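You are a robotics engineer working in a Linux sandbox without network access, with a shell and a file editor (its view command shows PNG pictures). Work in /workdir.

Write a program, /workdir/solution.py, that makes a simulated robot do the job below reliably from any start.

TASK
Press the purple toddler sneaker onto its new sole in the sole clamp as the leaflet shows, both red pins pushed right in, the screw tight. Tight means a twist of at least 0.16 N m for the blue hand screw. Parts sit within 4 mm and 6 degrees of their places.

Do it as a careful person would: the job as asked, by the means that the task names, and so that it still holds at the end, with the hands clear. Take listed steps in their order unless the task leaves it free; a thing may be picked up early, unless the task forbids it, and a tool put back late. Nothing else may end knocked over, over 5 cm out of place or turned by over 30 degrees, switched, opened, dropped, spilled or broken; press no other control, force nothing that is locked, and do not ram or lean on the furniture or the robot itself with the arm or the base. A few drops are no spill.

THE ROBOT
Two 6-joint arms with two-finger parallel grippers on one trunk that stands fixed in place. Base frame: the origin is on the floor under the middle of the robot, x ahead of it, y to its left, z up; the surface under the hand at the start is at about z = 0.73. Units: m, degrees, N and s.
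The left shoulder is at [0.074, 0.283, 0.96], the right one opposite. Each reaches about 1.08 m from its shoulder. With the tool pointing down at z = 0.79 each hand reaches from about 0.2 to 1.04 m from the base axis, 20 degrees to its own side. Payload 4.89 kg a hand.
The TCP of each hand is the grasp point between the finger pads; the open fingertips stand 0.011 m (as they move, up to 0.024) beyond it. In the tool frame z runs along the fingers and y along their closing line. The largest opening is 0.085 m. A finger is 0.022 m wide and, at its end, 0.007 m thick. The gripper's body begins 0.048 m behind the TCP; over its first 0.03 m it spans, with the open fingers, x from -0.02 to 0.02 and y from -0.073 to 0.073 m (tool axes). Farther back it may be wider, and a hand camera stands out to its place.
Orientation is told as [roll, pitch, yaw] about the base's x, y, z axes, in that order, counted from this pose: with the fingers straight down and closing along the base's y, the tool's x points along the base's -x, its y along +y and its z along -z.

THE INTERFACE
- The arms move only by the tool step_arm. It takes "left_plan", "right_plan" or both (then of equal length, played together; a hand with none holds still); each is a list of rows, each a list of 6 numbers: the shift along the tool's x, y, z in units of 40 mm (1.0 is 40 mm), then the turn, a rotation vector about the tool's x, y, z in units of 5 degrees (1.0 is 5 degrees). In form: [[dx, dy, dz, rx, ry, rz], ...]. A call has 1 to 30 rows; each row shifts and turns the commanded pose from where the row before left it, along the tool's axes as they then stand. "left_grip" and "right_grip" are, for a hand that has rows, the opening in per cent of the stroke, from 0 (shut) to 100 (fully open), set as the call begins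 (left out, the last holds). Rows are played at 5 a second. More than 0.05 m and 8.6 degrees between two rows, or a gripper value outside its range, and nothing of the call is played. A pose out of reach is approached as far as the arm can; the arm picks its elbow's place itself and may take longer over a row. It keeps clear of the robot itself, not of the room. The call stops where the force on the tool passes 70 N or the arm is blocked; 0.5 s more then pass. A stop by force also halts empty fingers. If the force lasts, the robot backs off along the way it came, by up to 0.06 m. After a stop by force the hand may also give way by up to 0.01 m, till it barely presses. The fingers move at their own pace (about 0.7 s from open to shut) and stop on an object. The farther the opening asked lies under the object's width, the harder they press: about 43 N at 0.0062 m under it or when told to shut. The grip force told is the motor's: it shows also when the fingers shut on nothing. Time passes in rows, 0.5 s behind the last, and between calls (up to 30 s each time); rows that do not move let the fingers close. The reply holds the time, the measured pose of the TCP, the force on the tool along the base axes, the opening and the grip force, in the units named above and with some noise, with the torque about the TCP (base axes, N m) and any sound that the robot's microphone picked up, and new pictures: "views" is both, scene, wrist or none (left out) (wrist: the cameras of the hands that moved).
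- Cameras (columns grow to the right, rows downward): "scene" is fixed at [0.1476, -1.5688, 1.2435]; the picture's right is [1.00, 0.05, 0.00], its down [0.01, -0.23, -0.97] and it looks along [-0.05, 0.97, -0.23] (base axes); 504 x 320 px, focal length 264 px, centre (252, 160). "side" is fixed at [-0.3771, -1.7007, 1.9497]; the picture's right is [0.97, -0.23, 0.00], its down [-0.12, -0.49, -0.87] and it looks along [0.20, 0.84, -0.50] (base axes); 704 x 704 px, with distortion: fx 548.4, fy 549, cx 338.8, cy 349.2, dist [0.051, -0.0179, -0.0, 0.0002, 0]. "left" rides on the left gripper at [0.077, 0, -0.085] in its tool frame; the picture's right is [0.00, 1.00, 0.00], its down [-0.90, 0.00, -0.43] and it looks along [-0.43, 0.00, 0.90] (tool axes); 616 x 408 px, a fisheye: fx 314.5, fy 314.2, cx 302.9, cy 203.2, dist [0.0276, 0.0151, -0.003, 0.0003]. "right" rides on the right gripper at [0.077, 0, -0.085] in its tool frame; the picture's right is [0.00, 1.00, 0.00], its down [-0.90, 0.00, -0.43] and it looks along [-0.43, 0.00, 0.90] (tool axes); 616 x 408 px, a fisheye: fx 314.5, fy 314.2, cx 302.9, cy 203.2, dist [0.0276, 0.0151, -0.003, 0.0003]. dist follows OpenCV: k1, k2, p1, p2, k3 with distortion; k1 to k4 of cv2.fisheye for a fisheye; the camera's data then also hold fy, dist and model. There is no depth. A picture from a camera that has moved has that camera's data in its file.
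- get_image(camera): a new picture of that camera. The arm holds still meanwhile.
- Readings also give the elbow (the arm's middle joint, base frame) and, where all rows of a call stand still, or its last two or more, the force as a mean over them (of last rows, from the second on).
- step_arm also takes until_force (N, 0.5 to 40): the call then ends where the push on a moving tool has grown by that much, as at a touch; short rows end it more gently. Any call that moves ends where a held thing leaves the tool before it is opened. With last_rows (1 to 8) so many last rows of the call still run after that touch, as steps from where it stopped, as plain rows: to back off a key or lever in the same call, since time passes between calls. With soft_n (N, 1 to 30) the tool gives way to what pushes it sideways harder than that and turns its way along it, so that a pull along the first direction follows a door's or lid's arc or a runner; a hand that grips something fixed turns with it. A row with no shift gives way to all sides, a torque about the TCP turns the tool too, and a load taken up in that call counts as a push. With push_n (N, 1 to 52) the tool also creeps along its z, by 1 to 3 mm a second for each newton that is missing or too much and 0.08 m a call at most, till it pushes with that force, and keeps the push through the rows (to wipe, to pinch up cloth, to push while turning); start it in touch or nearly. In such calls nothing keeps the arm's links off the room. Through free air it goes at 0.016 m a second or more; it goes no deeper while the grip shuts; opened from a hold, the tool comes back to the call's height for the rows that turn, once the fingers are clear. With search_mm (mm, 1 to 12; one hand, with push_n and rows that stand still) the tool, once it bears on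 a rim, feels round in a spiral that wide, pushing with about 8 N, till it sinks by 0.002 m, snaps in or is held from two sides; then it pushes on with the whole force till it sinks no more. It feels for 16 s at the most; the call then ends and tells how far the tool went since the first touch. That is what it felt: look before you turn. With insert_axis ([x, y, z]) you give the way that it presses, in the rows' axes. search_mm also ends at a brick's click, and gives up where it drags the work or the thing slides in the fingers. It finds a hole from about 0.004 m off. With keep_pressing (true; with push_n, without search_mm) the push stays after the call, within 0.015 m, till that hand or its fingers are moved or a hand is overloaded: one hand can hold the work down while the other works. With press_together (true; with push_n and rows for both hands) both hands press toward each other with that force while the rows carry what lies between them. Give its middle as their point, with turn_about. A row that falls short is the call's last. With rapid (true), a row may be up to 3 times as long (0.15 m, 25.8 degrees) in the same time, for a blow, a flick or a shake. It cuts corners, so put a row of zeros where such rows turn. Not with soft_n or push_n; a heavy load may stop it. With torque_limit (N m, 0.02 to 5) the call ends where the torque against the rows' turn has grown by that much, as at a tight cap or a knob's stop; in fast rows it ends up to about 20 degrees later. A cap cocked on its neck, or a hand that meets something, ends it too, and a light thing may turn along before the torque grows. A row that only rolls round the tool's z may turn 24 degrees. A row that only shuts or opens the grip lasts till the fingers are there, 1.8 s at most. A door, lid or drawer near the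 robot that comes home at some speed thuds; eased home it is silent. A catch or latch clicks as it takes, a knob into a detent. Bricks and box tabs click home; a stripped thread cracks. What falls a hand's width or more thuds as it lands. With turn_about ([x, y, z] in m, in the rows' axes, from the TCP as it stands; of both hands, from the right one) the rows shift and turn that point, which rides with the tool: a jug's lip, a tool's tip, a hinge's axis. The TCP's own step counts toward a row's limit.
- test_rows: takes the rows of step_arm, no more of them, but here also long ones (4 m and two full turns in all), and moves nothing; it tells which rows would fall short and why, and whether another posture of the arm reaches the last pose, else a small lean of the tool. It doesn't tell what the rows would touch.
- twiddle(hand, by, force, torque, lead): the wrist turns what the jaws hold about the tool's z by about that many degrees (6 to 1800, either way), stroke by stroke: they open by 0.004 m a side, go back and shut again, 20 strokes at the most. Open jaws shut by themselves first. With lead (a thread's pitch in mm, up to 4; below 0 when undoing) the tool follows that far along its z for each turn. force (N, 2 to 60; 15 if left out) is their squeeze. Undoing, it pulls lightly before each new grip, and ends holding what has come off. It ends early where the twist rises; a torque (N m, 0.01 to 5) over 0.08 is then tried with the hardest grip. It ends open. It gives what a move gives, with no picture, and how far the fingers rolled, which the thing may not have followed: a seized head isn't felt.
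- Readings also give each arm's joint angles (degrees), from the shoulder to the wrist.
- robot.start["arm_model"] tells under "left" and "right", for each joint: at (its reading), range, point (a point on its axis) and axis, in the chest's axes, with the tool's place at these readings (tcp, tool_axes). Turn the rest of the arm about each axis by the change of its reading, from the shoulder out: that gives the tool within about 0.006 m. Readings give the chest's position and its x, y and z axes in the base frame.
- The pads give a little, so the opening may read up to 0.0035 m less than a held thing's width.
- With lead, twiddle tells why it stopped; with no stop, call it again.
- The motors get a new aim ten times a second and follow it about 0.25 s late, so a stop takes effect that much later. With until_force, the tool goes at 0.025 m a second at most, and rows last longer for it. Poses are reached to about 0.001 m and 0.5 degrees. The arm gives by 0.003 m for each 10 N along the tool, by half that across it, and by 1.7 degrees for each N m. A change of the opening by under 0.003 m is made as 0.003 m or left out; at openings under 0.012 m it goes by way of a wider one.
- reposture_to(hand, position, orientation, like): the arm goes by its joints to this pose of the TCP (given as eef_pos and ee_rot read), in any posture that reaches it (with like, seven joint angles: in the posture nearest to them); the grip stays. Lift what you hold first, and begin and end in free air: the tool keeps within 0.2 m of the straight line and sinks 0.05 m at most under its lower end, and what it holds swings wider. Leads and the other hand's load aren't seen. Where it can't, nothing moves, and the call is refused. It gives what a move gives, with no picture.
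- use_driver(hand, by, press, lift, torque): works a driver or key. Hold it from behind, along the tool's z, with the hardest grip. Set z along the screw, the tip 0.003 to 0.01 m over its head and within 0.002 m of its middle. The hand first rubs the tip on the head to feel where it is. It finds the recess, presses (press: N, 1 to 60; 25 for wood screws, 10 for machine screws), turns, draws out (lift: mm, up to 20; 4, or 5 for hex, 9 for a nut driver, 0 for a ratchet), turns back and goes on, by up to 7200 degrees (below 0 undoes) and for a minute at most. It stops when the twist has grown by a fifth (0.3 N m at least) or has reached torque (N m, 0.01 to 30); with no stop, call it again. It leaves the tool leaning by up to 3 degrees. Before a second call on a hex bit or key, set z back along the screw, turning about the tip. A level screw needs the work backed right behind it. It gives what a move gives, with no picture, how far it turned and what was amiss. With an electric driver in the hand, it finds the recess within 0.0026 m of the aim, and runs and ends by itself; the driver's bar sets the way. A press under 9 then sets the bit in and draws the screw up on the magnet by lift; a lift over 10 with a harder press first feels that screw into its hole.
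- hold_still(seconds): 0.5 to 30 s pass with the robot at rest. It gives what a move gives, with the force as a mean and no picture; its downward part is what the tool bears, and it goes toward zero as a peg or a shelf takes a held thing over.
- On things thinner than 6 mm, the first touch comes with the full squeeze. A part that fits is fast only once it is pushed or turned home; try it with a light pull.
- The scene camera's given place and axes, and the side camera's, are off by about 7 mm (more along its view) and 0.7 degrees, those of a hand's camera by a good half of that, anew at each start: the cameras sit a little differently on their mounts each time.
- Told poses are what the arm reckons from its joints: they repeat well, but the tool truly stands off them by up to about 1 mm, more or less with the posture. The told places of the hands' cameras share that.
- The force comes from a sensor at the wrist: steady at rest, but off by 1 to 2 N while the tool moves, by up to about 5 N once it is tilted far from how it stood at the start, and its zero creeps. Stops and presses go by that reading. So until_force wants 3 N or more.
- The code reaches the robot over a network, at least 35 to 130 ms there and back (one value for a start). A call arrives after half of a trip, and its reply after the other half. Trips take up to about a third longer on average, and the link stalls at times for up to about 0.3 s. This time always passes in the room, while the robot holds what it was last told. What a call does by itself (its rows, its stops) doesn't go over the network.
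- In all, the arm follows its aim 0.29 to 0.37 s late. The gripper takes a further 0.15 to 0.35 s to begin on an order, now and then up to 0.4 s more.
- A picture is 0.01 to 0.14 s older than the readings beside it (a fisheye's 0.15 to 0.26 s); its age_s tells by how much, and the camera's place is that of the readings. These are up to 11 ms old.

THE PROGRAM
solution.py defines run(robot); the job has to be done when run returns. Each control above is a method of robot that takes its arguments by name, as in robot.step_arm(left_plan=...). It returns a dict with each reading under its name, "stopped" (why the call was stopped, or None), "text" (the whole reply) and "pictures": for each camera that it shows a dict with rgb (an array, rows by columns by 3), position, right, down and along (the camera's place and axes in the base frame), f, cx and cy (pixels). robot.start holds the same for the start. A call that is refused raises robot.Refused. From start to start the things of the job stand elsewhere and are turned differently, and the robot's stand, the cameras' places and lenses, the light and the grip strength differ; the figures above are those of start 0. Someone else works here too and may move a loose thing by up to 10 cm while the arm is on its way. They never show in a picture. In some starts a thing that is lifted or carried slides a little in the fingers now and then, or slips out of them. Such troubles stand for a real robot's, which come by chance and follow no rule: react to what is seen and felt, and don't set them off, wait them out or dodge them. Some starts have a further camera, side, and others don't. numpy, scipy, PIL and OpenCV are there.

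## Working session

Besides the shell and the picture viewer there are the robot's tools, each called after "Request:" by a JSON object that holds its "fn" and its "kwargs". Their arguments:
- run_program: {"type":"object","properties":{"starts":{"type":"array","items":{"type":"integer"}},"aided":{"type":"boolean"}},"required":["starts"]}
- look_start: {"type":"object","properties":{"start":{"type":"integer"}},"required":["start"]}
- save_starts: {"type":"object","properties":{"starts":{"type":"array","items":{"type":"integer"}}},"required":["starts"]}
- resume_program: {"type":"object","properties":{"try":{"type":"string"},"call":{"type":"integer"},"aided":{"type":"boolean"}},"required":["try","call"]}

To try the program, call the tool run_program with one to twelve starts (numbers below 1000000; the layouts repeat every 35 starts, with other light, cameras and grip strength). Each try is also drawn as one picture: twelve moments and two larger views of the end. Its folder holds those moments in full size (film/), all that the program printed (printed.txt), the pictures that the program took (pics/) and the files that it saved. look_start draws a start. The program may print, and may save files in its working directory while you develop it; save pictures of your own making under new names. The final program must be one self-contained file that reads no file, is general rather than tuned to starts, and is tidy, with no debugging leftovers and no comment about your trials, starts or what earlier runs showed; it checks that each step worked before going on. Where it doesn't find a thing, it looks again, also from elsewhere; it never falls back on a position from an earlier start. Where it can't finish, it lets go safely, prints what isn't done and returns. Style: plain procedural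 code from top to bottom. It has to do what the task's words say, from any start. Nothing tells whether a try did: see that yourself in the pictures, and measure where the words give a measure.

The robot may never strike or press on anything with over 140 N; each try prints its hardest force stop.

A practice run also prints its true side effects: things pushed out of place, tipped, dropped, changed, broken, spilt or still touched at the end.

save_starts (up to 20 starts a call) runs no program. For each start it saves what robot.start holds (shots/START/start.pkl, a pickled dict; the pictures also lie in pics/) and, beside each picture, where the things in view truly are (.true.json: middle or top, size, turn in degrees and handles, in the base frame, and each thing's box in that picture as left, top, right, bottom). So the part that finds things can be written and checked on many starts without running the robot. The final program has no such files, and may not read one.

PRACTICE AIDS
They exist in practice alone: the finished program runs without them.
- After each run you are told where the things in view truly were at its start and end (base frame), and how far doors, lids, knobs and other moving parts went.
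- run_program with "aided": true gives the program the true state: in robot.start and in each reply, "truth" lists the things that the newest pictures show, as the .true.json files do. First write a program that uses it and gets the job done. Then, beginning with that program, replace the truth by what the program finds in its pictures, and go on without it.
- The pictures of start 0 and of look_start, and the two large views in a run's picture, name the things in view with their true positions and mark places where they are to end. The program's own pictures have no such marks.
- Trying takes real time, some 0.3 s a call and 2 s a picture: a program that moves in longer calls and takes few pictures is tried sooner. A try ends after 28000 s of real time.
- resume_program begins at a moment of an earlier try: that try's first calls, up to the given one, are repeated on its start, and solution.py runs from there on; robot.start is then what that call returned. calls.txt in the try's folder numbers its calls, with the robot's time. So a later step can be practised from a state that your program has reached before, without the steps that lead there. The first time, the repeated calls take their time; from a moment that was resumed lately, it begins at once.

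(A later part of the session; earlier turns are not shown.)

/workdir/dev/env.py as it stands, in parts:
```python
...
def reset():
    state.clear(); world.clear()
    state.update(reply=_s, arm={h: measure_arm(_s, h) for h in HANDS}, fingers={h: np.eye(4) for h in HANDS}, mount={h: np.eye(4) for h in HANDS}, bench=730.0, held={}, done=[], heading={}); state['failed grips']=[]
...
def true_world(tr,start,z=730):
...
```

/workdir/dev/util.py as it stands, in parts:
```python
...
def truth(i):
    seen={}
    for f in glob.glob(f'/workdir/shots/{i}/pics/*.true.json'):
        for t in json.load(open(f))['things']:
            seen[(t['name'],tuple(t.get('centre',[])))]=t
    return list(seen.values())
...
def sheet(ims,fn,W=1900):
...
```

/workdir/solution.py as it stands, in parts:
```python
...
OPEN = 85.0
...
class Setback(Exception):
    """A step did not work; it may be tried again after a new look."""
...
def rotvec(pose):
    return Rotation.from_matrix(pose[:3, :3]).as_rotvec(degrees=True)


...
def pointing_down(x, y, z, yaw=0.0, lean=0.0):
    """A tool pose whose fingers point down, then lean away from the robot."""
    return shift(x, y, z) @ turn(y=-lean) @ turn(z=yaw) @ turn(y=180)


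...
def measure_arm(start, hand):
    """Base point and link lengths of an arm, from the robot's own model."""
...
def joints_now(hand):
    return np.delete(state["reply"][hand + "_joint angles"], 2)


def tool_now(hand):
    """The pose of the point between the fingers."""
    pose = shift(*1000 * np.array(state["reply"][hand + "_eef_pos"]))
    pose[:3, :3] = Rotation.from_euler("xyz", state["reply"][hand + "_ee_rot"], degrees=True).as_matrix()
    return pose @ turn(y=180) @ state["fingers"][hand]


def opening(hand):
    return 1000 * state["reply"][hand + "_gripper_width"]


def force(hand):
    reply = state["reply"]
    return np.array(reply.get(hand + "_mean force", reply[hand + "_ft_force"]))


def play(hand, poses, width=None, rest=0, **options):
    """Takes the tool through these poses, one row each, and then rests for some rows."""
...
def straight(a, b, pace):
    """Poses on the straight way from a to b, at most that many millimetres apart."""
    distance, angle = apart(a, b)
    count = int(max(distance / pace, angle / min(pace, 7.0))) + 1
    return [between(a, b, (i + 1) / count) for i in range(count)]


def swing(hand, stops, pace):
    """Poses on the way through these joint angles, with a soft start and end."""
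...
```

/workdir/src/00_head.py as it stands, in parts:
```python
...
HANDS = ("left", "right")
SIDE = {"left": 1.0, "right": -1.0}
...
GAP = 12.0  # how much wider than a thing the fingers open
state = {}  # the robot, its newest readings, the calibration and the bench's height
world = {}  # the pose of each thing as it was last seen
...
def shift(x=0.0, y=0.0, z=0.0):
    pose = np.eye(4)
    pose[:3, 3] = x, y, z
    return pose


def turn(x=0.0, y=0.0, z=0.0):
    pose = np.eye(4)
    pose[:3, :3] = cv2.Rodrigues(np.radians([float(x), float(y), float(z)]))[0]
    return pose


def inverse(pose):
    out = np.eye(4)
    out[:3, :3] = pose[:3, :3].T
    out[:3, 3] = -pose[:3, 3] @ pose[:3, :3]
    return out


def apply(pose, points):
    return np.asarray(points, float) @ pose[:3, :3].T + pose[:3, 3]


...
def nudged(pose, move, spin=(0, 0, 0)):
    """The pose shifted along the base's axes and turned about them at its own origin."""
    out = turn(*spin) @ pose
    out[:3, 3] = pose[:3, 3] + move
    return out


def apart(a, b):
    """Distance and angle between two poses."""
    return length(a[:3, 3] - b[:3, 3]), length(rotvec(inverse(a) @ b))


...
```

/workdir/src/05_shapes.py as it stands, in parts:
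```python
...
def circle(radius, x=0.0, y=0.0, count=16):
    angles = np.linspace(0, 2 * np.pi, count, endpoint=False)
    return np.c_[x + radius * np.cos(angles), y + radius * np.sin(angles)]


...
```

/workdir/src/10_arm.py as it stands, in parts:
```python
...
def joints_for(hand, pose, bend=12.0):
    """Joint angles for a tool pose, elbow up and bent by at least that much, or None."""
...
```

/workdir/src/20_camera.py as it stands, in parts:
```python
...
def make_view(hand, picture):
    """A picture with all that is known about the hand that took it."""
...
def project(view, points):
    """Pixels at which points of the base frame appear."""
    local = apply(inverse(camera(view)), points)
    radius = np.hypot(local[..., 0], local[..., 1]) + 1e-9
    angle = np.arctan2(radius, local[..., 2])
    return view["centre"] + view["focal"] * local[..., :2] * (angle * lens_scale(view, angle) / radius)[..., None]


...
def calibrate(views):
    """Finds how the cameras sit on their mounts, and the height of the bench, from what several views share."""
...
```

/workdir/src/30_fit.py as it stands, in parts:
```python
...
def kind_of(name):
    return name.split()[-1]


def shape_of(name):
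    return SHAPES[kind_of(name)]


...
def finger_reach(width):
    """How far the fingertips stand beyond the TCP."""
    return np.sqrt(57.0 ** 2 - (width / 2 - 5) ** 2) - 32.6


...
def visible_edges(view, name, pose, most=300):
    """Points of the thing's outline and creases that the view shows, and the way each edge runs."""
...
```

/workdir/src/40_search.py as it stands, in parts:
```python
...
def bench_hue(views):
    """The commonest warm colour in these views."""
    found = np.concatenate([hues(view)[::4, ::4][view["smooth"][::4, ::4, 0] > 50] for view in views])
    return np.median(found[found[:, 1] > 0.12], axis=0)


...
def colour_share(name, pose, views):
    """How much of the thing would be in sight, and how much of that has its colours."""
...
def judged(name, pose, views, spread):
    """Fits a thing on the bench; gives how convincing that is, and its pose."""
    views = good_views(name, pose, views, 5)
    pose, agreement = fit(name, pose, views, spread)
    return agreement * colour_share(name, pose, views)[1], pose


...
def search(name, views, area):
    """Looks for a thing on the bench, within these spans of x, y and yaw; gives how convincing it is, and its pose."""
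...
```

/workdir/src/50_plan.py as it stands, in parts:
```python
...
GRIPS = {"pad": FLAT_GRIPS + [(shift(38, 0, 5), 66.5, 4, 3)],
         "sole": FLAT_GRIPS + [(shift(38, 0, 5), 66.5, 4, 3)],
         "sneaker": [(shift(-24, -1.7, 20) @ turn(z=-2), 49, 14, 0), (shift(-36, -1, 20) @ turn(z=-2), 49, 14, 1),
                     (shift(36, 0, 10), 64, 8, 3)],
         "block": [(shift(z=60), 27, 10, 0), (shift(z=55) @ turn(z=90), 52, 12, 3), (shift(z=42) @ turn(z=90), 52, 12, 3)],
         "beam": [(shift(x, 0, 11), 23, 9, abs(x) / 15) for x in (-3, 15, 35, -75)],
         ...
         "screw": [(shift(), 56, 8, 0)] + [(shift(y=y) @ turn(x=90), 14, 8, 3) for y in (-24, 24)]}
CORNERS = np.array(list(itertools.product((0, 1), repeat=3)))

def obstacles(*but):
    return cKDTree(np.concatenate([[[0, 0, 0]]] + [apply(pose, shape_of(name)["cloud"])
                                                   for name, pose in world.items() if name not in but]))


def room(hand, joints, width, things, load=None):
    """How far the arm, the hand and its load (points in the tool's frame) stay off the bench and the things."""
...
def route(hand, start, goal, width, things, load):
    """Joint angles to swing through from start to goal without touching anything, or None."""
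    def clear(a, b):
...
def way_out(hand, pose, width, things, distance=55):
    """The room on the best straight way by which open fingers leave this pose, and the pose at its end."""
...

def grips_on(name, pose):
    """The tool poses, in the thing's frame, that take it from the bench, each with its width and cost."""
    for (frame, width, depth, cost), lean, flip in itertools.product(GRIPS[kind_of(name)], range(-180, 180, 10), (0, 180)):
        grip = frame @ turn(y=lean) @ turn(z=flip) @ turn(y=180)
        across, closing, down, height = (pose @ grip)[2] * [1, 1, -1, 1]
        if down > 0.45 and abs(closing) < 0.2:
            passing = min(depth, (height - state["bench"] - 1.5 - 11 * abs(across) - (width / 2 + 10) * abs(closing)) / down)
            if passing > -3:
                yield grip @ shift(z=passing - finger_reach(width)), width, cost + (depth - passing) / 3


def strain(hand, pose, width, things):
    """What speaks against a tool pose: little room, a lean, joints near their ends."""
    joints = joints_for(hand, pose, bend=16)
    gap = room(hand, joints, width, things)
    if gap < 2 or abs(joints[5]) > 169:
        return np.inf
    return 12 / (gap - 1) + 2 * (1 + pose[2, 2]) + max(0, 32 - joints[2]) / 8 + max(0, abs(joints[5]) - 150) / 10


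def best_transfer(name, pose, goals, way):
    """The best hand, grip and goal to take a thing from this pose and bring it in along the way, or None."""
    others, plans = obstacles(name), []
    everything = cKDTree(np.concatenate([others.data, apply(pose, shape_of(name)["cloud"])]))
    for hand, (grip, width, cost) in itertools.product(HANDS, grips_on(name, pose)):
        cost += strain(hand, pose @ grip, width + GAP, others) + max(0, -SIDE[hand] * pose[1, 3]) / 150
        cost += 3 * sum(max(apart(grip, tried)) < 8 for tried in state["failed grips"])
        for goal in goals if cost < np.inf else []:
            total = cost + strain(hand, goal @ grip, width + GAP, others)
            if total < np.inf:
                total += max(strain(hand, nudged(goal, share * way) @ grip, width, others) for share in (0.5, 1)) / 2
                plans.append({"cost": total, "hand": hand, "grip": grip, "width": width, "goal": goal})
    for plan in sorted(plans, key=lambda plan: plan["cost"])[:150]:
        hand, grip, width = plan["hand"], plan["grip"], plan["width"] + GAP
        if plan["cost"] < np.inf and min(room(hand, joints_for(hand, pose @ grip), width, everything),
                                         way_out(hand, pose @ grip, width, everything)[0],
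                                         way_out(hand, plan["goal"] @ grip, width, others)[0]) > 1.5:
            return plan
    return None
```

View /workdir/v/a.png

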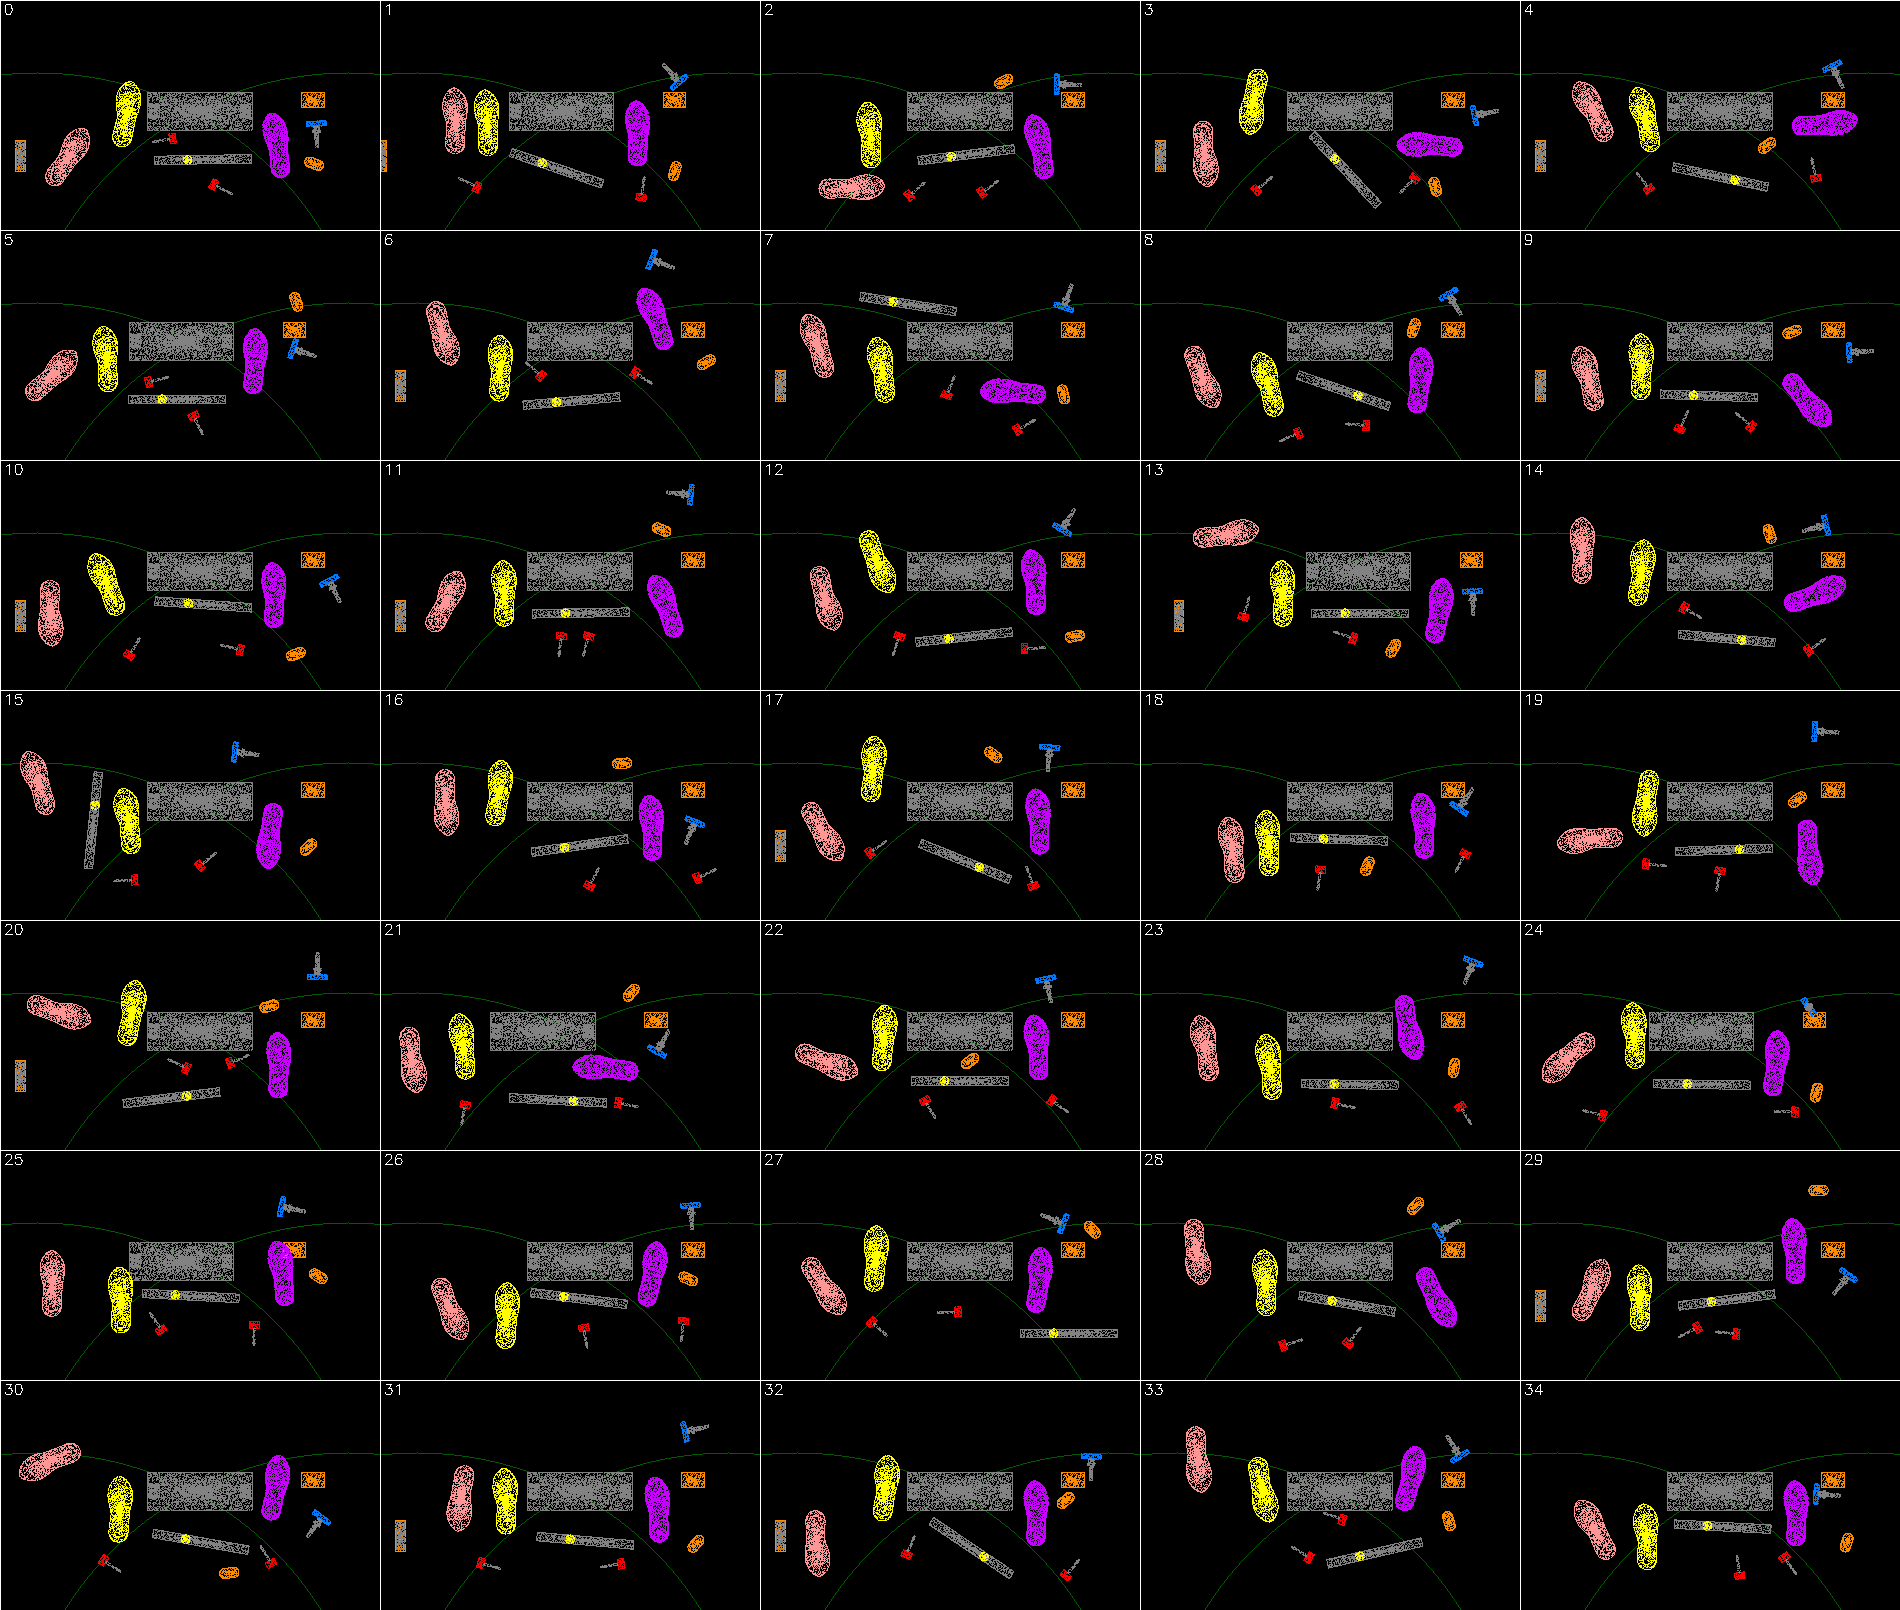

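```bash
cd /workdir && python - <<'E'
p='/workdir/src/50_plan.py'; s=open(p).read()
a=s.index('def grips_on')
s=s[:a]+'''def grips_on(name, pose):
    """The ways to take a thing from the bench, as tool poses in the thing's frame.

    The fingers may come a little askew ("take"); the thing then lines up as they shut ("grip").
    """
    for (frame, width, depth, cost), lean, flip in itertools.product(GRIPS[kind_of(name)], range(-180, 180, 10), (0, 180)):
        grip = frame @ turn(y=lean) @ turn(z=flip) @ turn(y=180)
        tool = pose @ grip
        for yaw, roll in SKEWS if tool[2, 2] < -0.45 and abs(tool[2, 1]) < 0.2 else []:
            take = nudged(tool, 0, roll * np.cross(tool[:3, 1], (0, 0, 1)) + (0, 0, yaw))
            across, closing, down = abs(take[2, :3])
            passing = min(depth, (take[2, 3] - state["bench"] - 1.5 - 11 * across - (width / 2 + 10) * closing) / down)
            if passing - width / 2 * closing > -3:
                back = shift(z=passing - finger_reach(width))
                yield {"take": inverse(pose) @ take @ back, "grip": grip @ back, "width": width,
                       "cost": cost + (depth - passing) / 3 + abs(yaw) / 4 + abs(roll) / 3}


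def stretch(hand, pose):
    """What speaks against a tool pose for the arm: a lean, and joints near their ends."""
    joints = joints_for(hand, pose, bend=16)
    if joints is None or abs(joints[5]) > 172:
        return np.inf
    return 2 * (1 + pose[2, 2]) + max(0, 32 - joints[2]) / 8 + max(0, abs(joints[5]) - 160) / 10


def crowding(hand, pose, width, things):
    """What speaks against a tool pose for lack of room."""
    gap = room(hand, joints_for(hand, pose), width, things)
    return max(0, 12 / (gap - 1) - 1.8) if gap > 2.5 else np.inf


def best_transfer(name, pose, goals, way):
    """The best hand, grip and goal to take a thing from this pose and bring it in along the way, or None."""
    others, plans, best = obstacles(name), [], None
    everything = cKDTree(np.concatenate([others.data, apply(pose, shape_of(name)["cloud"])]))
    for hand, plan in itertools.product(HANDS, grips_on(name, pose)):
        cost = plan["cost"] + stretch(hand, pose @ plan["take"]) + max(0, -SIDE[hand] * pose[1, 3]) / 150
        cost += 3 * sum(max(apart(plan["grip"], failed)) < 8 for failed in state["failed grips"])
        if cost < np.inf:
            cost += crowding(hand, pose @ plan["take"], plan["width"] + GAP, others)
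        for goal in goals if cost < np.inf else []:
            total = cost + stretch(hand, goal @ plan["grip"]) + stretch(hand, nudged(goal, way) @ plan["grip"]) / 2
            plans.append({**plan, "cost": total, "hand": hand, "goal": goal, "way": way})
    for plan in sorted(plans, key=lambda plan: plan["cost"]):
        hand, width, limit = plan["hand"], plan["width"] + GAP, best["cost"] if best else np.inf
        if plan["cost"] >= limit:
            break
        start, end = pose @ plan["take"], plan["goal"] @ plan["grip"]
        plan["cost"] += max(crowding(hand, nudged(end, share * way), width, others) for share in (0, 0.5, 1))
        if (plan["cost"] < limit and room(hand, joints_for(hand, start), width, everything) > 1.5
                and way_out(hand, start, width, everything)[0] > 1.5 and way_out(hand, end, width, others)[0] > 1.5):
            best = plan
    return best


def free_spots(name):
    """Poses on the bench in front of the clamp where the thing would lie clear of the others, the roomiest first."""
    others, rest, spots = obstacles(name), RESTS.get(kind_of(name), [shift()])[0], []
    for x, y, yaw in itertools.product(range(-300, 301, 50), range(-210, -60, 35), range(0, 360, 45)):
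        pose = world["clamp"] @ shift(x, y) @ turn(z=yaw) @ rest
        points = apply(pose, shape_of(name)["cloud"][::4])
        gap = min(40, others.query(points, distance_upper_bound=40)[0].min())
        if gap > 10 and apply(inverse(world["clamp"]), points)[:, 1].min() > -262:
            spots.append((apart(pose, world[name])[0] / 10 + abs(x) / 20 - gap, pose))
    return [pose for _, pose in sorted(spots, key=lambda spot: spot[0])]


def best_detour(name, goals, way):
    """The best transfer to a free spot from which the thing can be taken again and brought to a goal, or None."""
    plans = []
    for spot in free_spots(name)[:90]:
        first = best_transfer(name, world[name], [spot], np.array([0, 0, 30.0]))
        second = first and best_transfer(name, spot, goals, way)
        if second:
            plans.append({**first, "cost": first["cost"] + second["cost"]})
        if len(plans) == 8:
            break
    return min(plans, key=lambda plan: plan["cost"], default=None)


'''
s=s.replace("CORNERS =","SKEWS = [(0, 0), (5, 0), (-5, 0), (9, 0), (-9, 0), (0, 8), (0, -8), (0, 16), (0, -16)]\nCORNERS =")
open(p,'w').write(s)
p='/workdir/src/10_arm.py'; s=open(p).read()
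s=s.replace("-172]","-174]").replace(" 172]"," 174]")
open(p,'w').write(s)
p='/workdir/dev/env.py'; s=open(p).read()
s=s.replace("25:50,","")
open(p,'w').write(s)
E
cd dev && cat > plan_all.py <<'E'
exec(open('env.py').read())
from util import truth
for i in range(int(sys.argv[1]),35,2):
    reset(); world.update(true_world(truth(i),i)); s='%2d'%i; t=time.time()
    if world['first pin'][1,3]<world['second pin'][1,3]: world['first pin'],world['second pin']=world['second pin'],world['first pin']
    for name,(goals,way) in PLACES.items():
        G=[world['clamp']@g for g in goals]; way=world['clamp'][:3,:3]@way
        p=best_transfer(name,world[name],G,way); m=' '
        if not p: p=best_detour(name,G,way); m='*'
        if p: s+=' |%s%s%s %4.1f w%2.0f %2.0f/%2.0f s%-2.0f'%(m,name[:2],p['hand'][0].upper(),p['cost'],p['width'],*[np.degrees(np.arccos(min(1,-(X@p['grip'])[2,2]))) for X in (world[name],p['goal'])],apart(p['take'],p['grip'])[1])
        else: s+=' | %s ------------------'%name[:2]
        world[name]=G[0]
    print(s,round(time.time()-t),flush=True)
E
export OMP_NUM_THREADS=1 OPENBLAS_NUM_THREADS=1; (python plan_all.py 0 & python plan_all.py 1; wait) | sort -n
```

```text
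 0 | paL  2.9 w50  0/ 0 s0  | soL  3.4 w50  0/ 0 s5  | snR  0.3 w49 20/20 s0  | blR  1.1 w27 20/20 s0  | beR  0.9 w23 10/10 s0  | fi ------------------ | seR  0.8 w28  0/ 0 s0  | scR  3.7 w56  7/90 s0  135
 1 | paL  4.5 w50  0/ 0 s5  | soL  2.5 w50  0/ 0 s5  | snR  0.3 w49 20/20 s0  | blR  1.7 w27 30/30 s0  | beL  0.7 w23 10/10 s0  | fiL  0.8 w28  0/ 0 s0  | seR  0.8 w28  0/ 0 s0  | scR  7.2 w14  7/90 s0  4
 2 | paL  2.9 w50  0/ 0 s0  | soL  3.2 w50  0/ 0 s5  | snR  0.3 w49 20/20 s0  | blR  5.4 w27 20/20 s8  | beR  0.9 w23 10/10 s0  | fiL  0.8 w28  0/ 0 s0  | seR  0.8 w28  0/ 0 s0  | scR  6.3 w56 17/80 s5  4
 3 | paL  2.9 w50  0/ 0 s0  | soL  1.0 w50  0/ 0 s0  | snR  0.1 w49 10/10 s0  | blR  1.1 w27 20/20 s0  | beR  0.9 w23 10/10 s0  | fiL  0.8 w28  0/ 0 s0  | seR  0.8 w28  0/ 0 s0  | scR  7.2 w14  7/90 s0  4
 4 | paL  2.9 w50  0/ 0 s0  | soL  1.8 w51  0/ 0 s0  | snR  1.3 w49 10/10 s0  | blR  1.1 w27 20/20 s0  | beR  0.9 w23 10/10 s0  | fiL  0.8 w28  0/ 0 s0  | seR  0.8 w28  0/ 0 s0  | scR 10.1 w14 12/90 s8  4
 5 | paL  2.1 w50  0/ 0 s0  | soL  2.3 w50  0/ 0 s5  | snL  1.2 w49 10/10 s0  | blR  1.7 w27 30/30 s0  | beL  0.7 w23 10/10 s0  | fiL  0.8 w28  0/ 0 s0  | seR  1.6 w28  0/ 0 s0  | scR  7.2 w14  7/90 s0  4
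 6 | paL  2.9 w50  0/ 0 s0  | soL  3.5 w50  0/ 0 s5  | snR  2.4 w49 10/10 s0  | blR  1.1 w27 20/20 s0  | beR  0.9 w23 10/10 s0  | fiL  0.8 w28  0/ 0 s0  | seR  1.5 w28 10/10 s0  | sc ------------------ 8
 7 | paL  3.9 w50  0/ 0 s0  | soL  1.6 w50  0/ 0 s0  | snR  0.1 w49 10/10 s0  | blR  1.1 w27 20/20 s0  | beL  6.1 w23 20/20 s8  | fiL  0.8 w28  0/ 0 s0  | seR  0.8 w28  0/ 0 s0  | scR  7.0 w56  7/90 s9  3
 8 | paL  2.9 w50  0/ 0 s0  | soL  1.0 w50  0/ 0 s0  | snR  0.3 w49 20/20 s0  | blR  2.1 w27 10/10 s0  | beR  0.9 w23 10/10 s0  | fiL  0.8 w28  0/ 0 s0  | seR  0.8 w28  0/ 0 s0  | scR 10.2 w14 12/90 s8  4
 9 | paL  4.1 w50  0/ 0 s0  | soL  3.3 w50  0/ 0 s5  | snR  0.1 w49 10/10 s0  | blR  1.1 w27 20/20 s0  | beR  0.9 w23 10/10 s0  | fiL  0.8 w28  0/ 0 s0  | seR  0.8 w28  0/ 0 s0  | scR  7.2 w14  7/90 s0  3
10 | paL  2.9 w50  0/ 0 s0  | soL  1.0 w50  0/ 0 s0  | snR  0.3 w49 20/20 s0  | blR  1.1 w27 20/20 s0  | beR  3.4 w23 20/20 s5  | fiL  0.8 w28  0/ 0 s0  | seR  0.8 w28  0/ 0 s0  | scR  3.7 w56  7/90 s0  5
11 | paL  2.9 w50  0/ 0 s0  | soL  3.2 w50  0/ 0 s5  | snR  0.3 w49 20/20 s0  | blR  1.1 w27 20/20 s0  | beR  0.9 w23 10/10 s0  | fiL  1.4 w28  0/ 0 s0  | seR  0.8 w28  0/ 0 s0  | scR  8.9 w14 21/90 s0  4
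12 | paL  2.9 w50  0/ 0 s0  | soL  1.0 w50  0/ 0 s0  | snR  2.6 w49 10/10 s5  | blR  1.1 w27 20/20 s0  | beR  0.9 w23 10/10 s0  | fiL  1.7 w28  0/ 0 s0  | seR  0.8 w28  0/ 0 s0  | scR  3.8 w56  7/90 s0  3
13 | paL  4.4 w50 10/10 s0  | soR  1.9 w50  0/ 0 s0  | snR  0.3 w49 20/20 s0  | blR  0.4 w27 10/10 s0  | beR  0.4 w23  0/ 0 s0  | fiL  0.8 w28  0/ 0 s0  | seR  0.8 w28  0/ 0 s0  | scR  3.7 w56  7/90 s0  5
14 | paL  4.9 w50  0/ 0 s5  | soL  3.5 w50  0/ 0 s5  | snR  0.1 w49 10/10 s0  | blR  1.7 w27 10/10 s0  | beR  0.9 w23 10/10 s0  | fiL  0.8 w28  0/ 0 s0  | seR  0.8 w28  0/ 0 s0  | scR  7.9 w14 12/90 s0  3
15 | paL  4.9 w50  0/ 0 s5  | soL  1.6 w50  0/ 0 s0  | snR  0.1 w49 10/10 s0  | blR  1.1 w27 20/20 s0  | beL  1.5 w23 20/20 s0  | fiL  0.8 w28  0/ 0 s0  | seR  0.8 w28  0/ 0 s0  |*scR 10.0 w56 43/43 s5  14
16 | paL  2.9 w50  0/ 0 s0  | soL  3.4 w50  0/ 0 s5  | snR  0.3 w49 20/20 s0  | blR  4.4 w27 20/20 s8  | beR  0.9 w23 10/10 s0  | fiL  1.1 w28  0/ 0 s0  | seR  0.8 w28  0/ 0 s0  | scR  3.7 w56  7/90 s0  4
17 | paL  2.9 w50  0/ 0 s0  | soL  4.2 w50  0/ 0 s9  | snR  0.3 w49 20/20 s0  | blR  1.7 w27 30/30 s0  | beR  0.9 w23 10/10 s0  | fiL  0.8 w28  0/ 0 s0  | seR  0.8 w28  0/ 0 s0  | scR 14.3 w14 12/90 s16 3
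18 | paL  5.1 w50  0/ 0 s5  | soL  2.1 w50  0/ 0 s0  | snR  0.3 w49 20/20 s0  | blL  0.8 w27 10/10 s0  | beR  0.9 w23 10/10 s0  | fiL  1.4 w28  0/ 0 s0  | seR  0.8 w28  0/ 0 s0  | scR  6.5 w56 47/50 s5  5
19 | paL  2.9 w50  0/ 0 s0  |*soL  4.2 w66  0/ 0 s0  | snR  0.1 w49 10/10 s0  | blR  1.1 w27 20/20 s0  | beR  0.9 w23 10/10 s0  | fiL  0.8 w28  0/ 0 s0  | seR  0.8 w28  0/ 0 s0  | scR  9.0 w14 21/90 s0  6
20 | paL  2.9 w50  0/ 0 s0  |*soL  4.9 w66 10/10 s0  | snR  0.3 w49 20/20 s0  | blR  1.5 w27 10/10 s0  | beR  1.3 w23 10/10 s0  | fiL  0.8 w28  0/ 0 s0  | seR  4.6 w28 40/40 s0  | scR  4.9 w56 17/80 s0  7
21 | paL  2.1 w50  0/ 0 s0  | soL  1.9 w50 20/20 s0  | snL  0.6 w49  0/ 0 s0  | blR  3.2 w27 30/30 s0  | beL  0.2 w23  0/ 0 s0  | fiL  1.6 w28  0/ 0 s0  | seR  0.8 w28  0/ 0 s0  | scR  3.7 w56  7/90 s0  3
22 | paL  2.9 w50  0/ 0 s0  | soL  4.4 w50  0/ 0 s9  | snR  0.3 w49 20/20 s0  | blL  0.5 w27 10/10 s0  | beR  0.9 w23 10/10 s0  | fiL  0.8 w28  0/ 0 s0  | seR  0.8 w28  0/ 0 s0  | scR 14.5 w14  7/90 s16 4
23 | paL  5.7 w50 10/10 s5  | soL  1.7 w50  0/ 0 s0  |*snR  9.8 w64 40/40 s9  | blR  1.1 w27 20/20 s0  | beR  0.9 w23 10/10 s0  | fiL  0.9 w28  0/ 0 s0  | seR  0.8 w28  0/ 0 s0  | scR 15.4 w14 50/90 s8  13
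24 | paL  2.1 w50  0/ 0 s0  | so ------------------ | snR  0.3 w49 20/20 s0  | blR  1.7 w27 30/30 s0  | beL  0.7 w23 10/10 s0  | fiL  0.8 w28  0/ 0 s0  | seR  0.8 w28  0/ 0 s0  | scR  0.3 w56 20/20 s0  16
25 | paL  3.9 w50  0/ 0 s0  | soL  3.2 w50  0/ 0 s5  | snR  1.2 w49 20/20 s0  | blR  1.1 w27 20/20 s0  | beR  2.7 w23 10/10 s0  | fiL  0.8 w28  0/ 0 s0  | seR  1.6 w28  0/ 0 s0  | scR  8.7 w14 21/90 s0  4
26 | paL  2.9 w50  0/ 0 s0  | soR  2.4 w50 10/10 s0  | snR  2.0 w49  0/ 0 s0  | blR  1.1 w27 20/20 s0  | beR  0.9 w23 10/10 s0  | fiL  1.0 w28  0/ 0 s0  | seR  2.1 w28  0/ 0 s0  | scR 14.5 w14  7/90 s16 5
27 | paL  2.9 w50  0/ 0 s0  | soL  4.4 w50  0/ 0 s9  | snR  0.3 w49 20/20 s0  | blR  1.1 w27 20/20 s0  | beR  0.9 w23 10/10 s0  | fiL  0.8 w28  0/ 0 s0  | seR  0.8 w28  0/ 0 s0  | scR  7.9 w14 12/90 s0  3
28 | paL  2.9 w50  0/ 0 s0  | soL  2.2 w50  0/ 0 s0  | snR  0.1 w49 10/10 s0  | blR  2.6 w27 30/30 s0  | beR  0.9 w23 10/10 s0  | fiL  0.8 w28  0/ 0 s0  | seR  0.8 w28  0/ 0 s0  | scR  7.5 w14  7/90 s0  4
29 | paL  2.9 w50  0/ 0 s0  | soL  3.2 w50  0/ 0 s5  | snR  4.6 w49 10/10 s8  |*blR  4.7 w52 30/30 s0  | beR  0.9 w23 10/10 s0  | fiL  0.8 w28  0/ 0 s0  | seR  0.8 w28  0/ 0 s0  | scR  7.2 w14  7/90 s0  11
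30 | paL  2.9 w50  0/ 0 s0  | soL  4.2 w50  0/ 0 s9  | snR  4.2 w49 20/20 s8  | blL  0.9 w27 10/10 s0  | beR  0.9 w23 10/10 s0  | fiL  0.8 w28  0/ 0 s0  | seR  0.8 w28  0/ 0 s0  | scR  3.7 w56  7/90 s0  4
31 | paL  2.9 w50  0/ 0 s0  | soL  3.1 w50  0/ 0 s5  | snR  0.3 w49 20/20 s0  | blR  1.1 w27 20/20 s0  | beR  0.9 w23 10/10 s0  | fiL  0.8 w28  0/ 0 s0  | seR  0.8 w28  0/ 0 s0  | scR  8.0 w14 12/90 s0  3
32 | paL  2.9 w50  0/ 0 s0  | soL  4.7 w51  0/ 0 s9  | snR  0.8 w49 10/10 s0  | blR  1.1 w27 20/20 s0  | beR  0.9 w23 10/10 s0  | fiL  0.8 w28  0/ 0 s0  | seR  0.8 w28  0/ 0 s0  | scR  9.0 w14  7/90 s8  4
33 | paL  4.0 w50  0/ 0 s0  | soL  1.0 w50  0/ 0 s0  | snR 12.7 w64  0/ 0 s8  | blR  1.1 w27 20/20 s0  | beR  0.9 w23 10/10 s0  | fiL  0.8 w28  0/ 0 s0  | se ------------------ | scR  7.2 w14  7/90 s0  135
34 | paL  2.9 w50  0/ 0 s0  | soL  2.1 w50  0/ 0 s0  | snR  0.3 w49 20/20 s0  | blR  1.1 w27 20/20 s0  | beR  1.3 w23 10/10 s0  | fiL  1.2 w28  0/ 0 s0  | seR  0.8 w28  0/ 0 s0  | scR  6.1 w56 17/80 s9  5
```

```bash
cd /workdir && cat > src/60_moves.py <<'E'
# ---------------------------------------------------------------- looking and moving

# Views of the bench: x, y to the hand's own side, height over the bench, yaw and lean.
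SURVEY = [(700, 270, 250, 0, -12), (780, 60, 250, 0, 8), (800, 280, 240, 80, 0), (950, 280, 240, 0, 22),
          (820, 230, 240, -80, 0), (940, 280, 230, -150, 22), (700, 200, 200, -150, 0)]


def look(hand):
    play(hand, [], rest=1, views="wrist")
    return make_view(hand, state["reply"]["pictures"][hand])


def slide(hand, pose, pace=12.0, **options):
    return play(hand, straight(tool_now(hand), pose, pace), **options)


def move(hand, pose, pace=12.0):
    """A straight move through free air."""
    if slide(hand, pose, pace):
        raise Setback(state["reply"]["stopped"])


def travel(hand, pose, width=None):
    """Takes a hand, and what it holds, round the things on the bench to a pose."""
    held, goal = state["held"].get(hand), joints_for(hand, pose)
    load = held and apply(held["pose"], shape_of(held["name"])["cloud"][::2])
    way = goal is not None and route(hand, joints_now(hand), goal, max(opening(hand), width or 0),
                                     obstacles(held and held["name"]), load)
    if not way:
        raise Setback("there is no free way for the %s hand" % hand)
    if play(hand, swing(hand, way, 22 if held else 32), width):
        raise Setback(state["reply"]["stopped"])
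    if apart(tool_now(hand), pose)[0] > 1.5:
        move(hand, pose)


def park(hand):
    pose = pointing_down(520, SIDE[hand] * 480, state["bench"] + 290)
    if max(apart(tool_now(hand), pose)) > 10:
        travel(hand, pose)


def park_other(hand):
    park(HANDS[1 - HANDS.index(hand)])


def survey(hand):
    park_other(hand)
    views = []
    for x, y, height, yaw, lean in SURVEY:
        travel(hand, pointing_down(x, SIDE[hand] * y, state["bench"] + height, -SIDE[hand] * yaw, lean), OPEN)
        views.append(look(hand))
    return views


def whole_bench():
    y = world["clamp"][1, 3] if "clamp" in world else 0
    return (560, 1220), (y - 450, y + 620), (0, 360)


def learn_the_bench():
    """Calibrates the cameras and finds the clamp, the parts and what else stands in the way."""
    views = survey("right") + survey("left")
    calibrate(views)
    state["hue"] = {hand: bench_hue([view for view in views if view["hand"] == hand]) for hand in HANDS}
    for name in ("clamp", "leaflet", "stand", "brush", *PLACES):
        score, pose = search(name, views, whole_bench()[:2] + ((-150, -30) if name == "leaflet" else (0, 360),))
        if score > (0.22 if name in PLACES else 0.13):
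            world[name] = pose
    if "clamp" not in world:
        raise Setback("the clamp was not found")


def pick(name, plan):
    """Takes a thing from the bench and lifts it a little."""
    hand, width = plan["hand"], plan["width"] + GAP
    park_other(hand)
    hover = way_out(hand, world[name] @ plan["take"], width, obstacles())[1]
    travel(hand, hover, width)
    score, pose = judged(name, world[name], [look(hand)], ON_BENCH)
    note("pick", name, score, diff(world[name], pose))
    if score < 0.2:
        raise Setback("the %s is no longer where it was" % name)
    move(hand, pose @ inverse(world[name]) @ hover)
    world[name] = pose
    if slide(hand, pose @ plan["take"], 4, until_force=6):
        raise Setback("the fingers met something")
    score, pose = judged(name, world[name], [look(hand)], ON_BENCH)
    note("  down", score, diff(world[name], pose), diff(world[name] @ plan["take"], tool_now(hand)), force(hand))
    play(hand, [], 0, rest=6)
    note("  shut", opening(hand), state["reply"][hand + "_finger_force"], force(hand))
    if abs(opening(hand) - plan["width"]) > 7:
        raise Setback("the grip missed the %s" % name)
    state["held"][hand] = {"name": name, "pose": inverse(plan["grip"]), "width": plan["width"]}
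    lifts = [nudged(tool_now(hand), (-back, 0, 30)) for back in (0, 5, 10)]
    move(hand, next(pose for pose in lifts if joints_for(hand, pose, 0) is not None), 6)
    follow_load(look(hand))


def follow_load(view):
    """Sees how the thing lies in the fingers."""
    held = state["held"][view["hand"]]
    name, grip = held["name"], view["tool"] @ shift(z=finger_reach(view["width"]) - 6)
    pose, agreement = fit(name, view["tool"] @ held["pose"], [view], (5, 1.5, 3, 2, 5, 3), grip)
    note("  load", agreement, colour_share(name, pose, [view]), diff(view["tool"] @ held["pose"], pose), view["width"])
    held["pose"], world[name] = inverse(view["tool"]) @ pose, pose


def aim(hand, goal):
    """Looks at the load and the clamp; gives the tool pose that puts the load at the goal."""
    view = look(hand)
    follow_load(view)
    clamp, agreement = fit("clamp", world["clamp"], [view], (1.5, 1.5, 1, 0.2, 0.2, 0.3))
    note("  clamp", agreement, diff(world["clamp"], clamp))
    return clamp @ inverse(world["clamp"]) @ goal @ inverse(state["held"][hand]["pose"])


def let_go(hand):
    """Opens the fingers and draws them away from the thing."""
    held = state["held"].pop(hand)
    world[held["name"]] = tool_now(hand) @ held["pose"]
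    play(hand, [], held["width"] + GAP, rest=5)
    move(hand, way_out(hand, tool_now(hand), held["width"] + GAP, obstacles())[1], 8)


def set_down(name, plan):
    hand, way = plan["hand"], plan["way"]
    travel(hand, nudged(plan["goal"], way) @ inverse(state["held"][hand]["pose"]))
    for _ in range(2):
        end = aim(hand, plan["goal"])
        move(hand, nudged(end, way))
    slide(hand, nudged(end, (0, 0, 4)), 3, until_force=5) or slide(hand, nudged(end, (0, 0, -3)), 0.7, until_force=3)
    note("  placed", state["reply"]["stopped"], tool_now(hand)[:3, 3] - end[:3, 3], force(hand))
    aim(hand, plan["goal"])
    let_go(hand)
    view = look(hand)
    pose, agreement = fit(name, plan["goal"], [view], (3, 3, 2, 2, 2, 3))
    note("  after", agreement, diff(plan["goal"], pose))


E
cat > dev/tools.py <<'E'
import pickle
np.set_printoptions(precision=2, suppress=True, linewidth=200)
LOG=[]; NOTES=[]; CALLS=[0]
def diff(a,b):
    d=inverse(a)@b; return np.r_[d[:3,3],rotvec(d)]
def note(*a):
    f=lambda x: '%.2f'%x if isinstance(x,(float,np.floating)) else str(np.array(x)) if isinstance(x,tuple) else str(x)
    NOTES.append('[c%d v%d] '%(CALLS[0],len(LOG)-1)+' '.join(f(x) for x in a))
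_look=look
def look(hand):
    v=_look(hand)
    LOG.append(({k:(x if k!='rgb' else cv2.imencode('.png',x)[1]) for k,x in v.items() if k!='smooth'},dict(world),{h:dict(x) for h,x in state['held'].items()},state['reply'].get('truth')))
    return v
class Counted:
    def __init__(s,r): s.r=r; s.start=r.start; s.Refused=r.Refused
    def __getattr__(s,k):
        def f(**a):
            out=getattr(s.r,k)(**a); CALLS[0]+=1
            t=[l for l in out['text'].split('\n') if any(w in l.lower() for w in('sound','short','reach','heard'))]
            if t: note('TEXT',' / '.join(t)[:300])
            return out
        return f
SNAP={}
def snap(label):
    SNAP[CALLS[0]]=pickle.dumps(({k:v for k,v in state.items() if k not in('robot','reply')},world)); note('SNAP',label)
def restore(robot,folder,call):
    s,w=pickle.loads(pickle.load(open(folder+'/snap.pkl','rb'))[call]); state.update(s,robot=robot,reply=robot.start); world.update(w); CALLS[0]=call
def finish():
    pickle.dump((LOG,{k:state.get(k) for k in('mount','bench','hue')}),open('log.pkl','wb')); pickle.dump(SNAP,open('snap.pkl','wb'))
    open('notes.txt','w').write('\n'.join(NOTES)+'\n')
E
cat > dev/m.py <<'E'
def run(robot):
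    robot=Counted(robot)
    state.update({"robot": robot, "reply": robot.start, "bench": 730.0, "held": {}, "failed grips": [],
                  "arm": {hand: measure_arm(robot.start, hand) for hand in HANDS}, "mount": {hand: np.eye(4) for hand in HANDS}})
    try:
        learn_the_bench()
        for name in list(PLACES)[:5]:
            snap(name)
            goals,way=PLACES[name]
            plan=best_transfer(name,world[name],[world['clamp']@g for g in goals],world['clamp'][:3,:3]@way)
            pick(name,plan); set_down(name,plan)
        snap('end')
    except Exception as e:
        import traceback; note(traceback.format_exc())
    finish()
E
cat > build.sh <<'E'
cat /workdir/src/*.py /workdir/dev/tools.py /workdir/dev/${1:-m}.py > /workdir/solution.py
E
sh build.sh
```

```text
(no output)
```

Request:
{"fn": "run_program", "kwargs": {"starts": [10], "aided": true}}

```text
start 10: the program ran to its end; ended at 108 s after 36 calls; force stops 0; side effects: sp foam is still touched; picture: runs/007_start10/film.png
truly, at the start (base frame, m): shaped foam pad middle [0.746, 0.384, 0.735], turned -179.0 degrees; small white sole middle [0.825, 0.232, 0.735], turned 22.0 degrees; purple toddler sneaker middle [0.795, -0.219, 0.758], turned 0.0 degrees; wooden pressing block middle [0.636, -0.279, 0.765], turned -68.0 degrees; cross beam middle [0.77, -0.029, 0.745], turned -94.0 degrees; red lock pin middle [0.653, 0.159, 0.739], turned -122.0 degrees; red lock pin middle [0.653, -0.106, 0.739], turned -14.0 degrees; blue hand screw middle [0.808, -0.382, 0.742], turned 117.0 degrees; small polishing brush middle [0.74, 0.465, 0.741], turned 0.0 degrees
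truly, at the end (base frame, m): shaped foam pad middle [0.746, 0.384, 0.735], turned -179.0 degrees; small white sole middle [0.825, 0.232, 0.735], turned 22.0 degrees; purple toddler sneaker middle [0.795, -0.219, 0.758], turned 0.0 degrees; wooden pressing block middle [0.636, -0.279, 0.765], turned -68.0 degrees; cross beam middle [0.77, -0.029, 0.745], turned -94.0 degrees; red lock pin middle [0.653, 0.159, 0.739], turned -122.0 degrees; red lock pin middle [0.653, -0.106, 0.739], turned -14.0 degrees; blue hand screw middle [0.808, -0.382, 0.742], turned 117.0 degrees; small polishing brush middle [0.74, 0.465, 0.741], turned 0.0 degrees; blue kit box right side middle [0.793, 0.581, 0.731], turned to 0.0 degrees (shut 90.0, open 0.0); blue kit box right front ear middle [0.702, 0.581, 0.731], turned to -0.0 degrees (shut 90.0, open 0.0); blue kit box right back ear middle [0.882, 0.581, 0.731], turned to 0.0 degrees (shut 90.0, open 0.0); blue kit box right lid wing middle [0.969, 0.591, 0.731], turned to 0.0 degrees (shut 90.0, open 0.0); blue kit box middle [0.793, 0.7, 0.731], turned -90.0 degrees; blue kit box front wall middle [0.704, 0.7, 0.731], turned to -0.0 degrees (shut 90.0, open 0.0); blue kit box back wall middle [0.883, 0.7, 0.731], turned to -0.0 degrees (shut 90.0, open 0.0)
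truly, parts that move: blue kit box right front ear turns from 90 (shut) to 0 (open) degrees: -0 at the start, -0 to -0 on the way, -0 at the end; blue kit box inner wall turns from 90 (shut) to 0 (open) degrees: 0 at the start, 0 to 0 on the way, 0 at the end; blue kit box wall top turns from 90 (shut) to 0 (open) degrees: -0 at the start, -0 to -0 on the way, -0 at the end; blue kit box front wall turns from 90 (shut) to 0 (open) degrees: -0 at the start, -0 to -0 on the way, -0 at the end; blue kit box right side turns from 90 (shut) to 0 (open) degrees: 0 at the start, 0 to 0 on the way, 0 at the end; blue kit box right back ear turns from 90 (shut) to 0 (open) degrees: 0 at the start, 0 to 0 on the way, 0 at the end; blue kit box right lid wing turns from 90 (shut) to 0 (open) degrees: 0 at the start, 0 to 0 on the way, 0 at the end; blue kit box back wall turns from 90 (shut) to 0 (open) degrees: -0 at the start, -0 to -0 on the way, -0 at the end
```

```bash
cd /workdir && cat runs/007_start10/notes.txt; tail -5 runs/007_start10/calls.txt | cut -c1-300; ls runs/007_start10 runs/007_start10/pics | head -50 | tr '\n' ' '
cat >> dev/env.py <<'E'
def load_run(d):
    reset(); L,st=pickle.load(open(glob.glob('/workdir/runs/'+d+'*')[0]+'/log.pkl','rb')); state.update(st); V=[]
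    for v,w,h,t in L:
        v['rgb']=cv2.imdecode(v['rgb'],1); v['smooth']=cv2.GaussianBlur(v['rgb'].astype(np.float32),(0,0),0.7); v.update(world=w,held=h,truth=t); V.append(v)
    return V
def overlay(v,W=None,names=None,gamma=0.7,label=''):
    world.clear(); world.update(W or v['world']); im=(255*(v['rgb'][:,:,::-1]/255.)**gamma).astype(np.uint8).copy()
    for n in (names if names is not None else world):
        if n in world:
            for p in project(v,visible_edges(v,n,world[n],400)[0]): cv2.circle(im,(int(p[0]*16),int(p[1]*16)),8,(0,255,0),-1,cv2.LINE_AA,4)
    cv2.putText(im,label,(3,14),0,0.5,(0,0,255)); return im
E
cat > dev/see.py <<'E'
# see.py run names idx...
exec(open('/workdir/dev/env.py').read())
V=load_run(sys.argv[1]); names=[n for n in sys.argv[2].split(',') if n]
sheet([overlay(V[i],V[min(i+1,len(V)-1)]['world'],names,label=str(i)) for i in map(int,sys.argv[3:]) if i<len(V)],'/workdir/v/a.png')
E
python dev/see.py 007 pad 14 15
```

```text
[c30 v13] SNAP pad
[c32 v14] pick pad 0.45 [-0.61 -0.25  0.    0.    0.   -0.07]
[c35 v15]   down 0.33 [ 0.67 -0.22  0.    0.    0.   -0.4 ] [ 0.03  0.19 -0.74 -0.3  -0.3   0.08] [-1.16 -0.56  0.34]
[c36 v15]   shut 38.40 21.30 [-1.39 -0.63  3.06]
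[c36 v15] Traceback (most recent call last):
  File "solution.py", line 1046, in run
    pick(name,plan); set_down(name,plan)
    ~~~~^^^^^^^^^^^
  File "solution.py", line 945, in pick
    raise Setback("the grip missed the %s" % name)
<run_path>.Setback: the grip missed the pad

32 100.8 s step_arm
33 101.7 s step_arm
34 105.1 s step_arm
35 106.0 s step_arm
36 108.3 s step_arm
runs/007_start10: calls.txt film film.png log.pkl notes.txt pics printed.txt snap.pkl solution.py  runs/007_start10/pics: 000_left.json 000_left.png 000_right.json 000_right.png 000_scene.json 000_scene.png 000_side.json 000_side.png 004_right.json 004_right.png 006_right.json 006_right.png 009_right.json 009_right.png 011_right.json 011_right.png 014_right.json 014_right.png 017_right.json 017_right.png 019_right.json 019_right.png 023_left.json 023_left.png 026_left.json 026_left.png 028_left.json 028_left.png 031_left.json 031_left.png 034_left.json 034_left.png 036_left.json 036_left.png 039_left.json 039_left.png 042_left.json 042_left.png 
```

View /workdir/v/a.png

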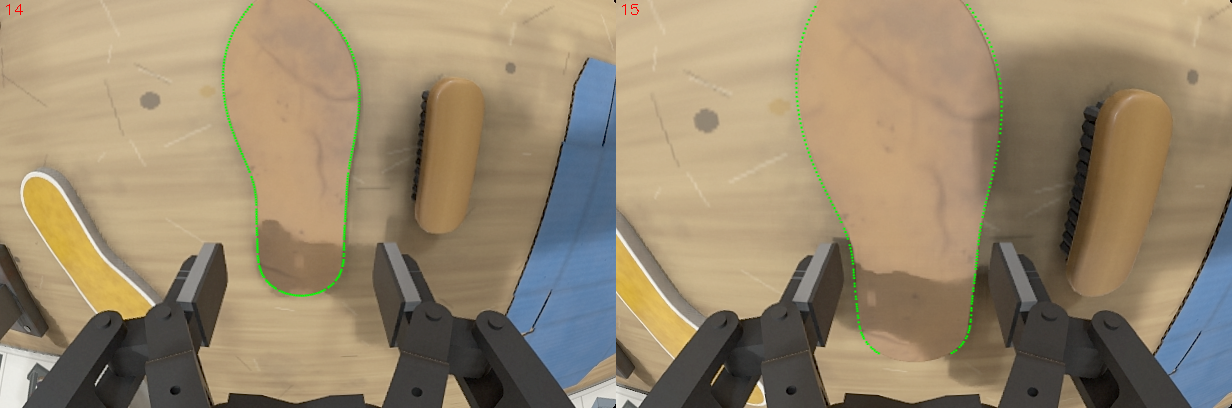

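```bash
cd /workdir && sed -i 's/play(hand, \[\], 0, rest=6)/play(hand, [], plan["width"] - 8 if name == "pad" else 0, rest=6)/; s/plan\["width"\]) > 7:/plan["width"]) > 17:/' src/60_moves.py && sh build.sh
```

```text
(no output)
```

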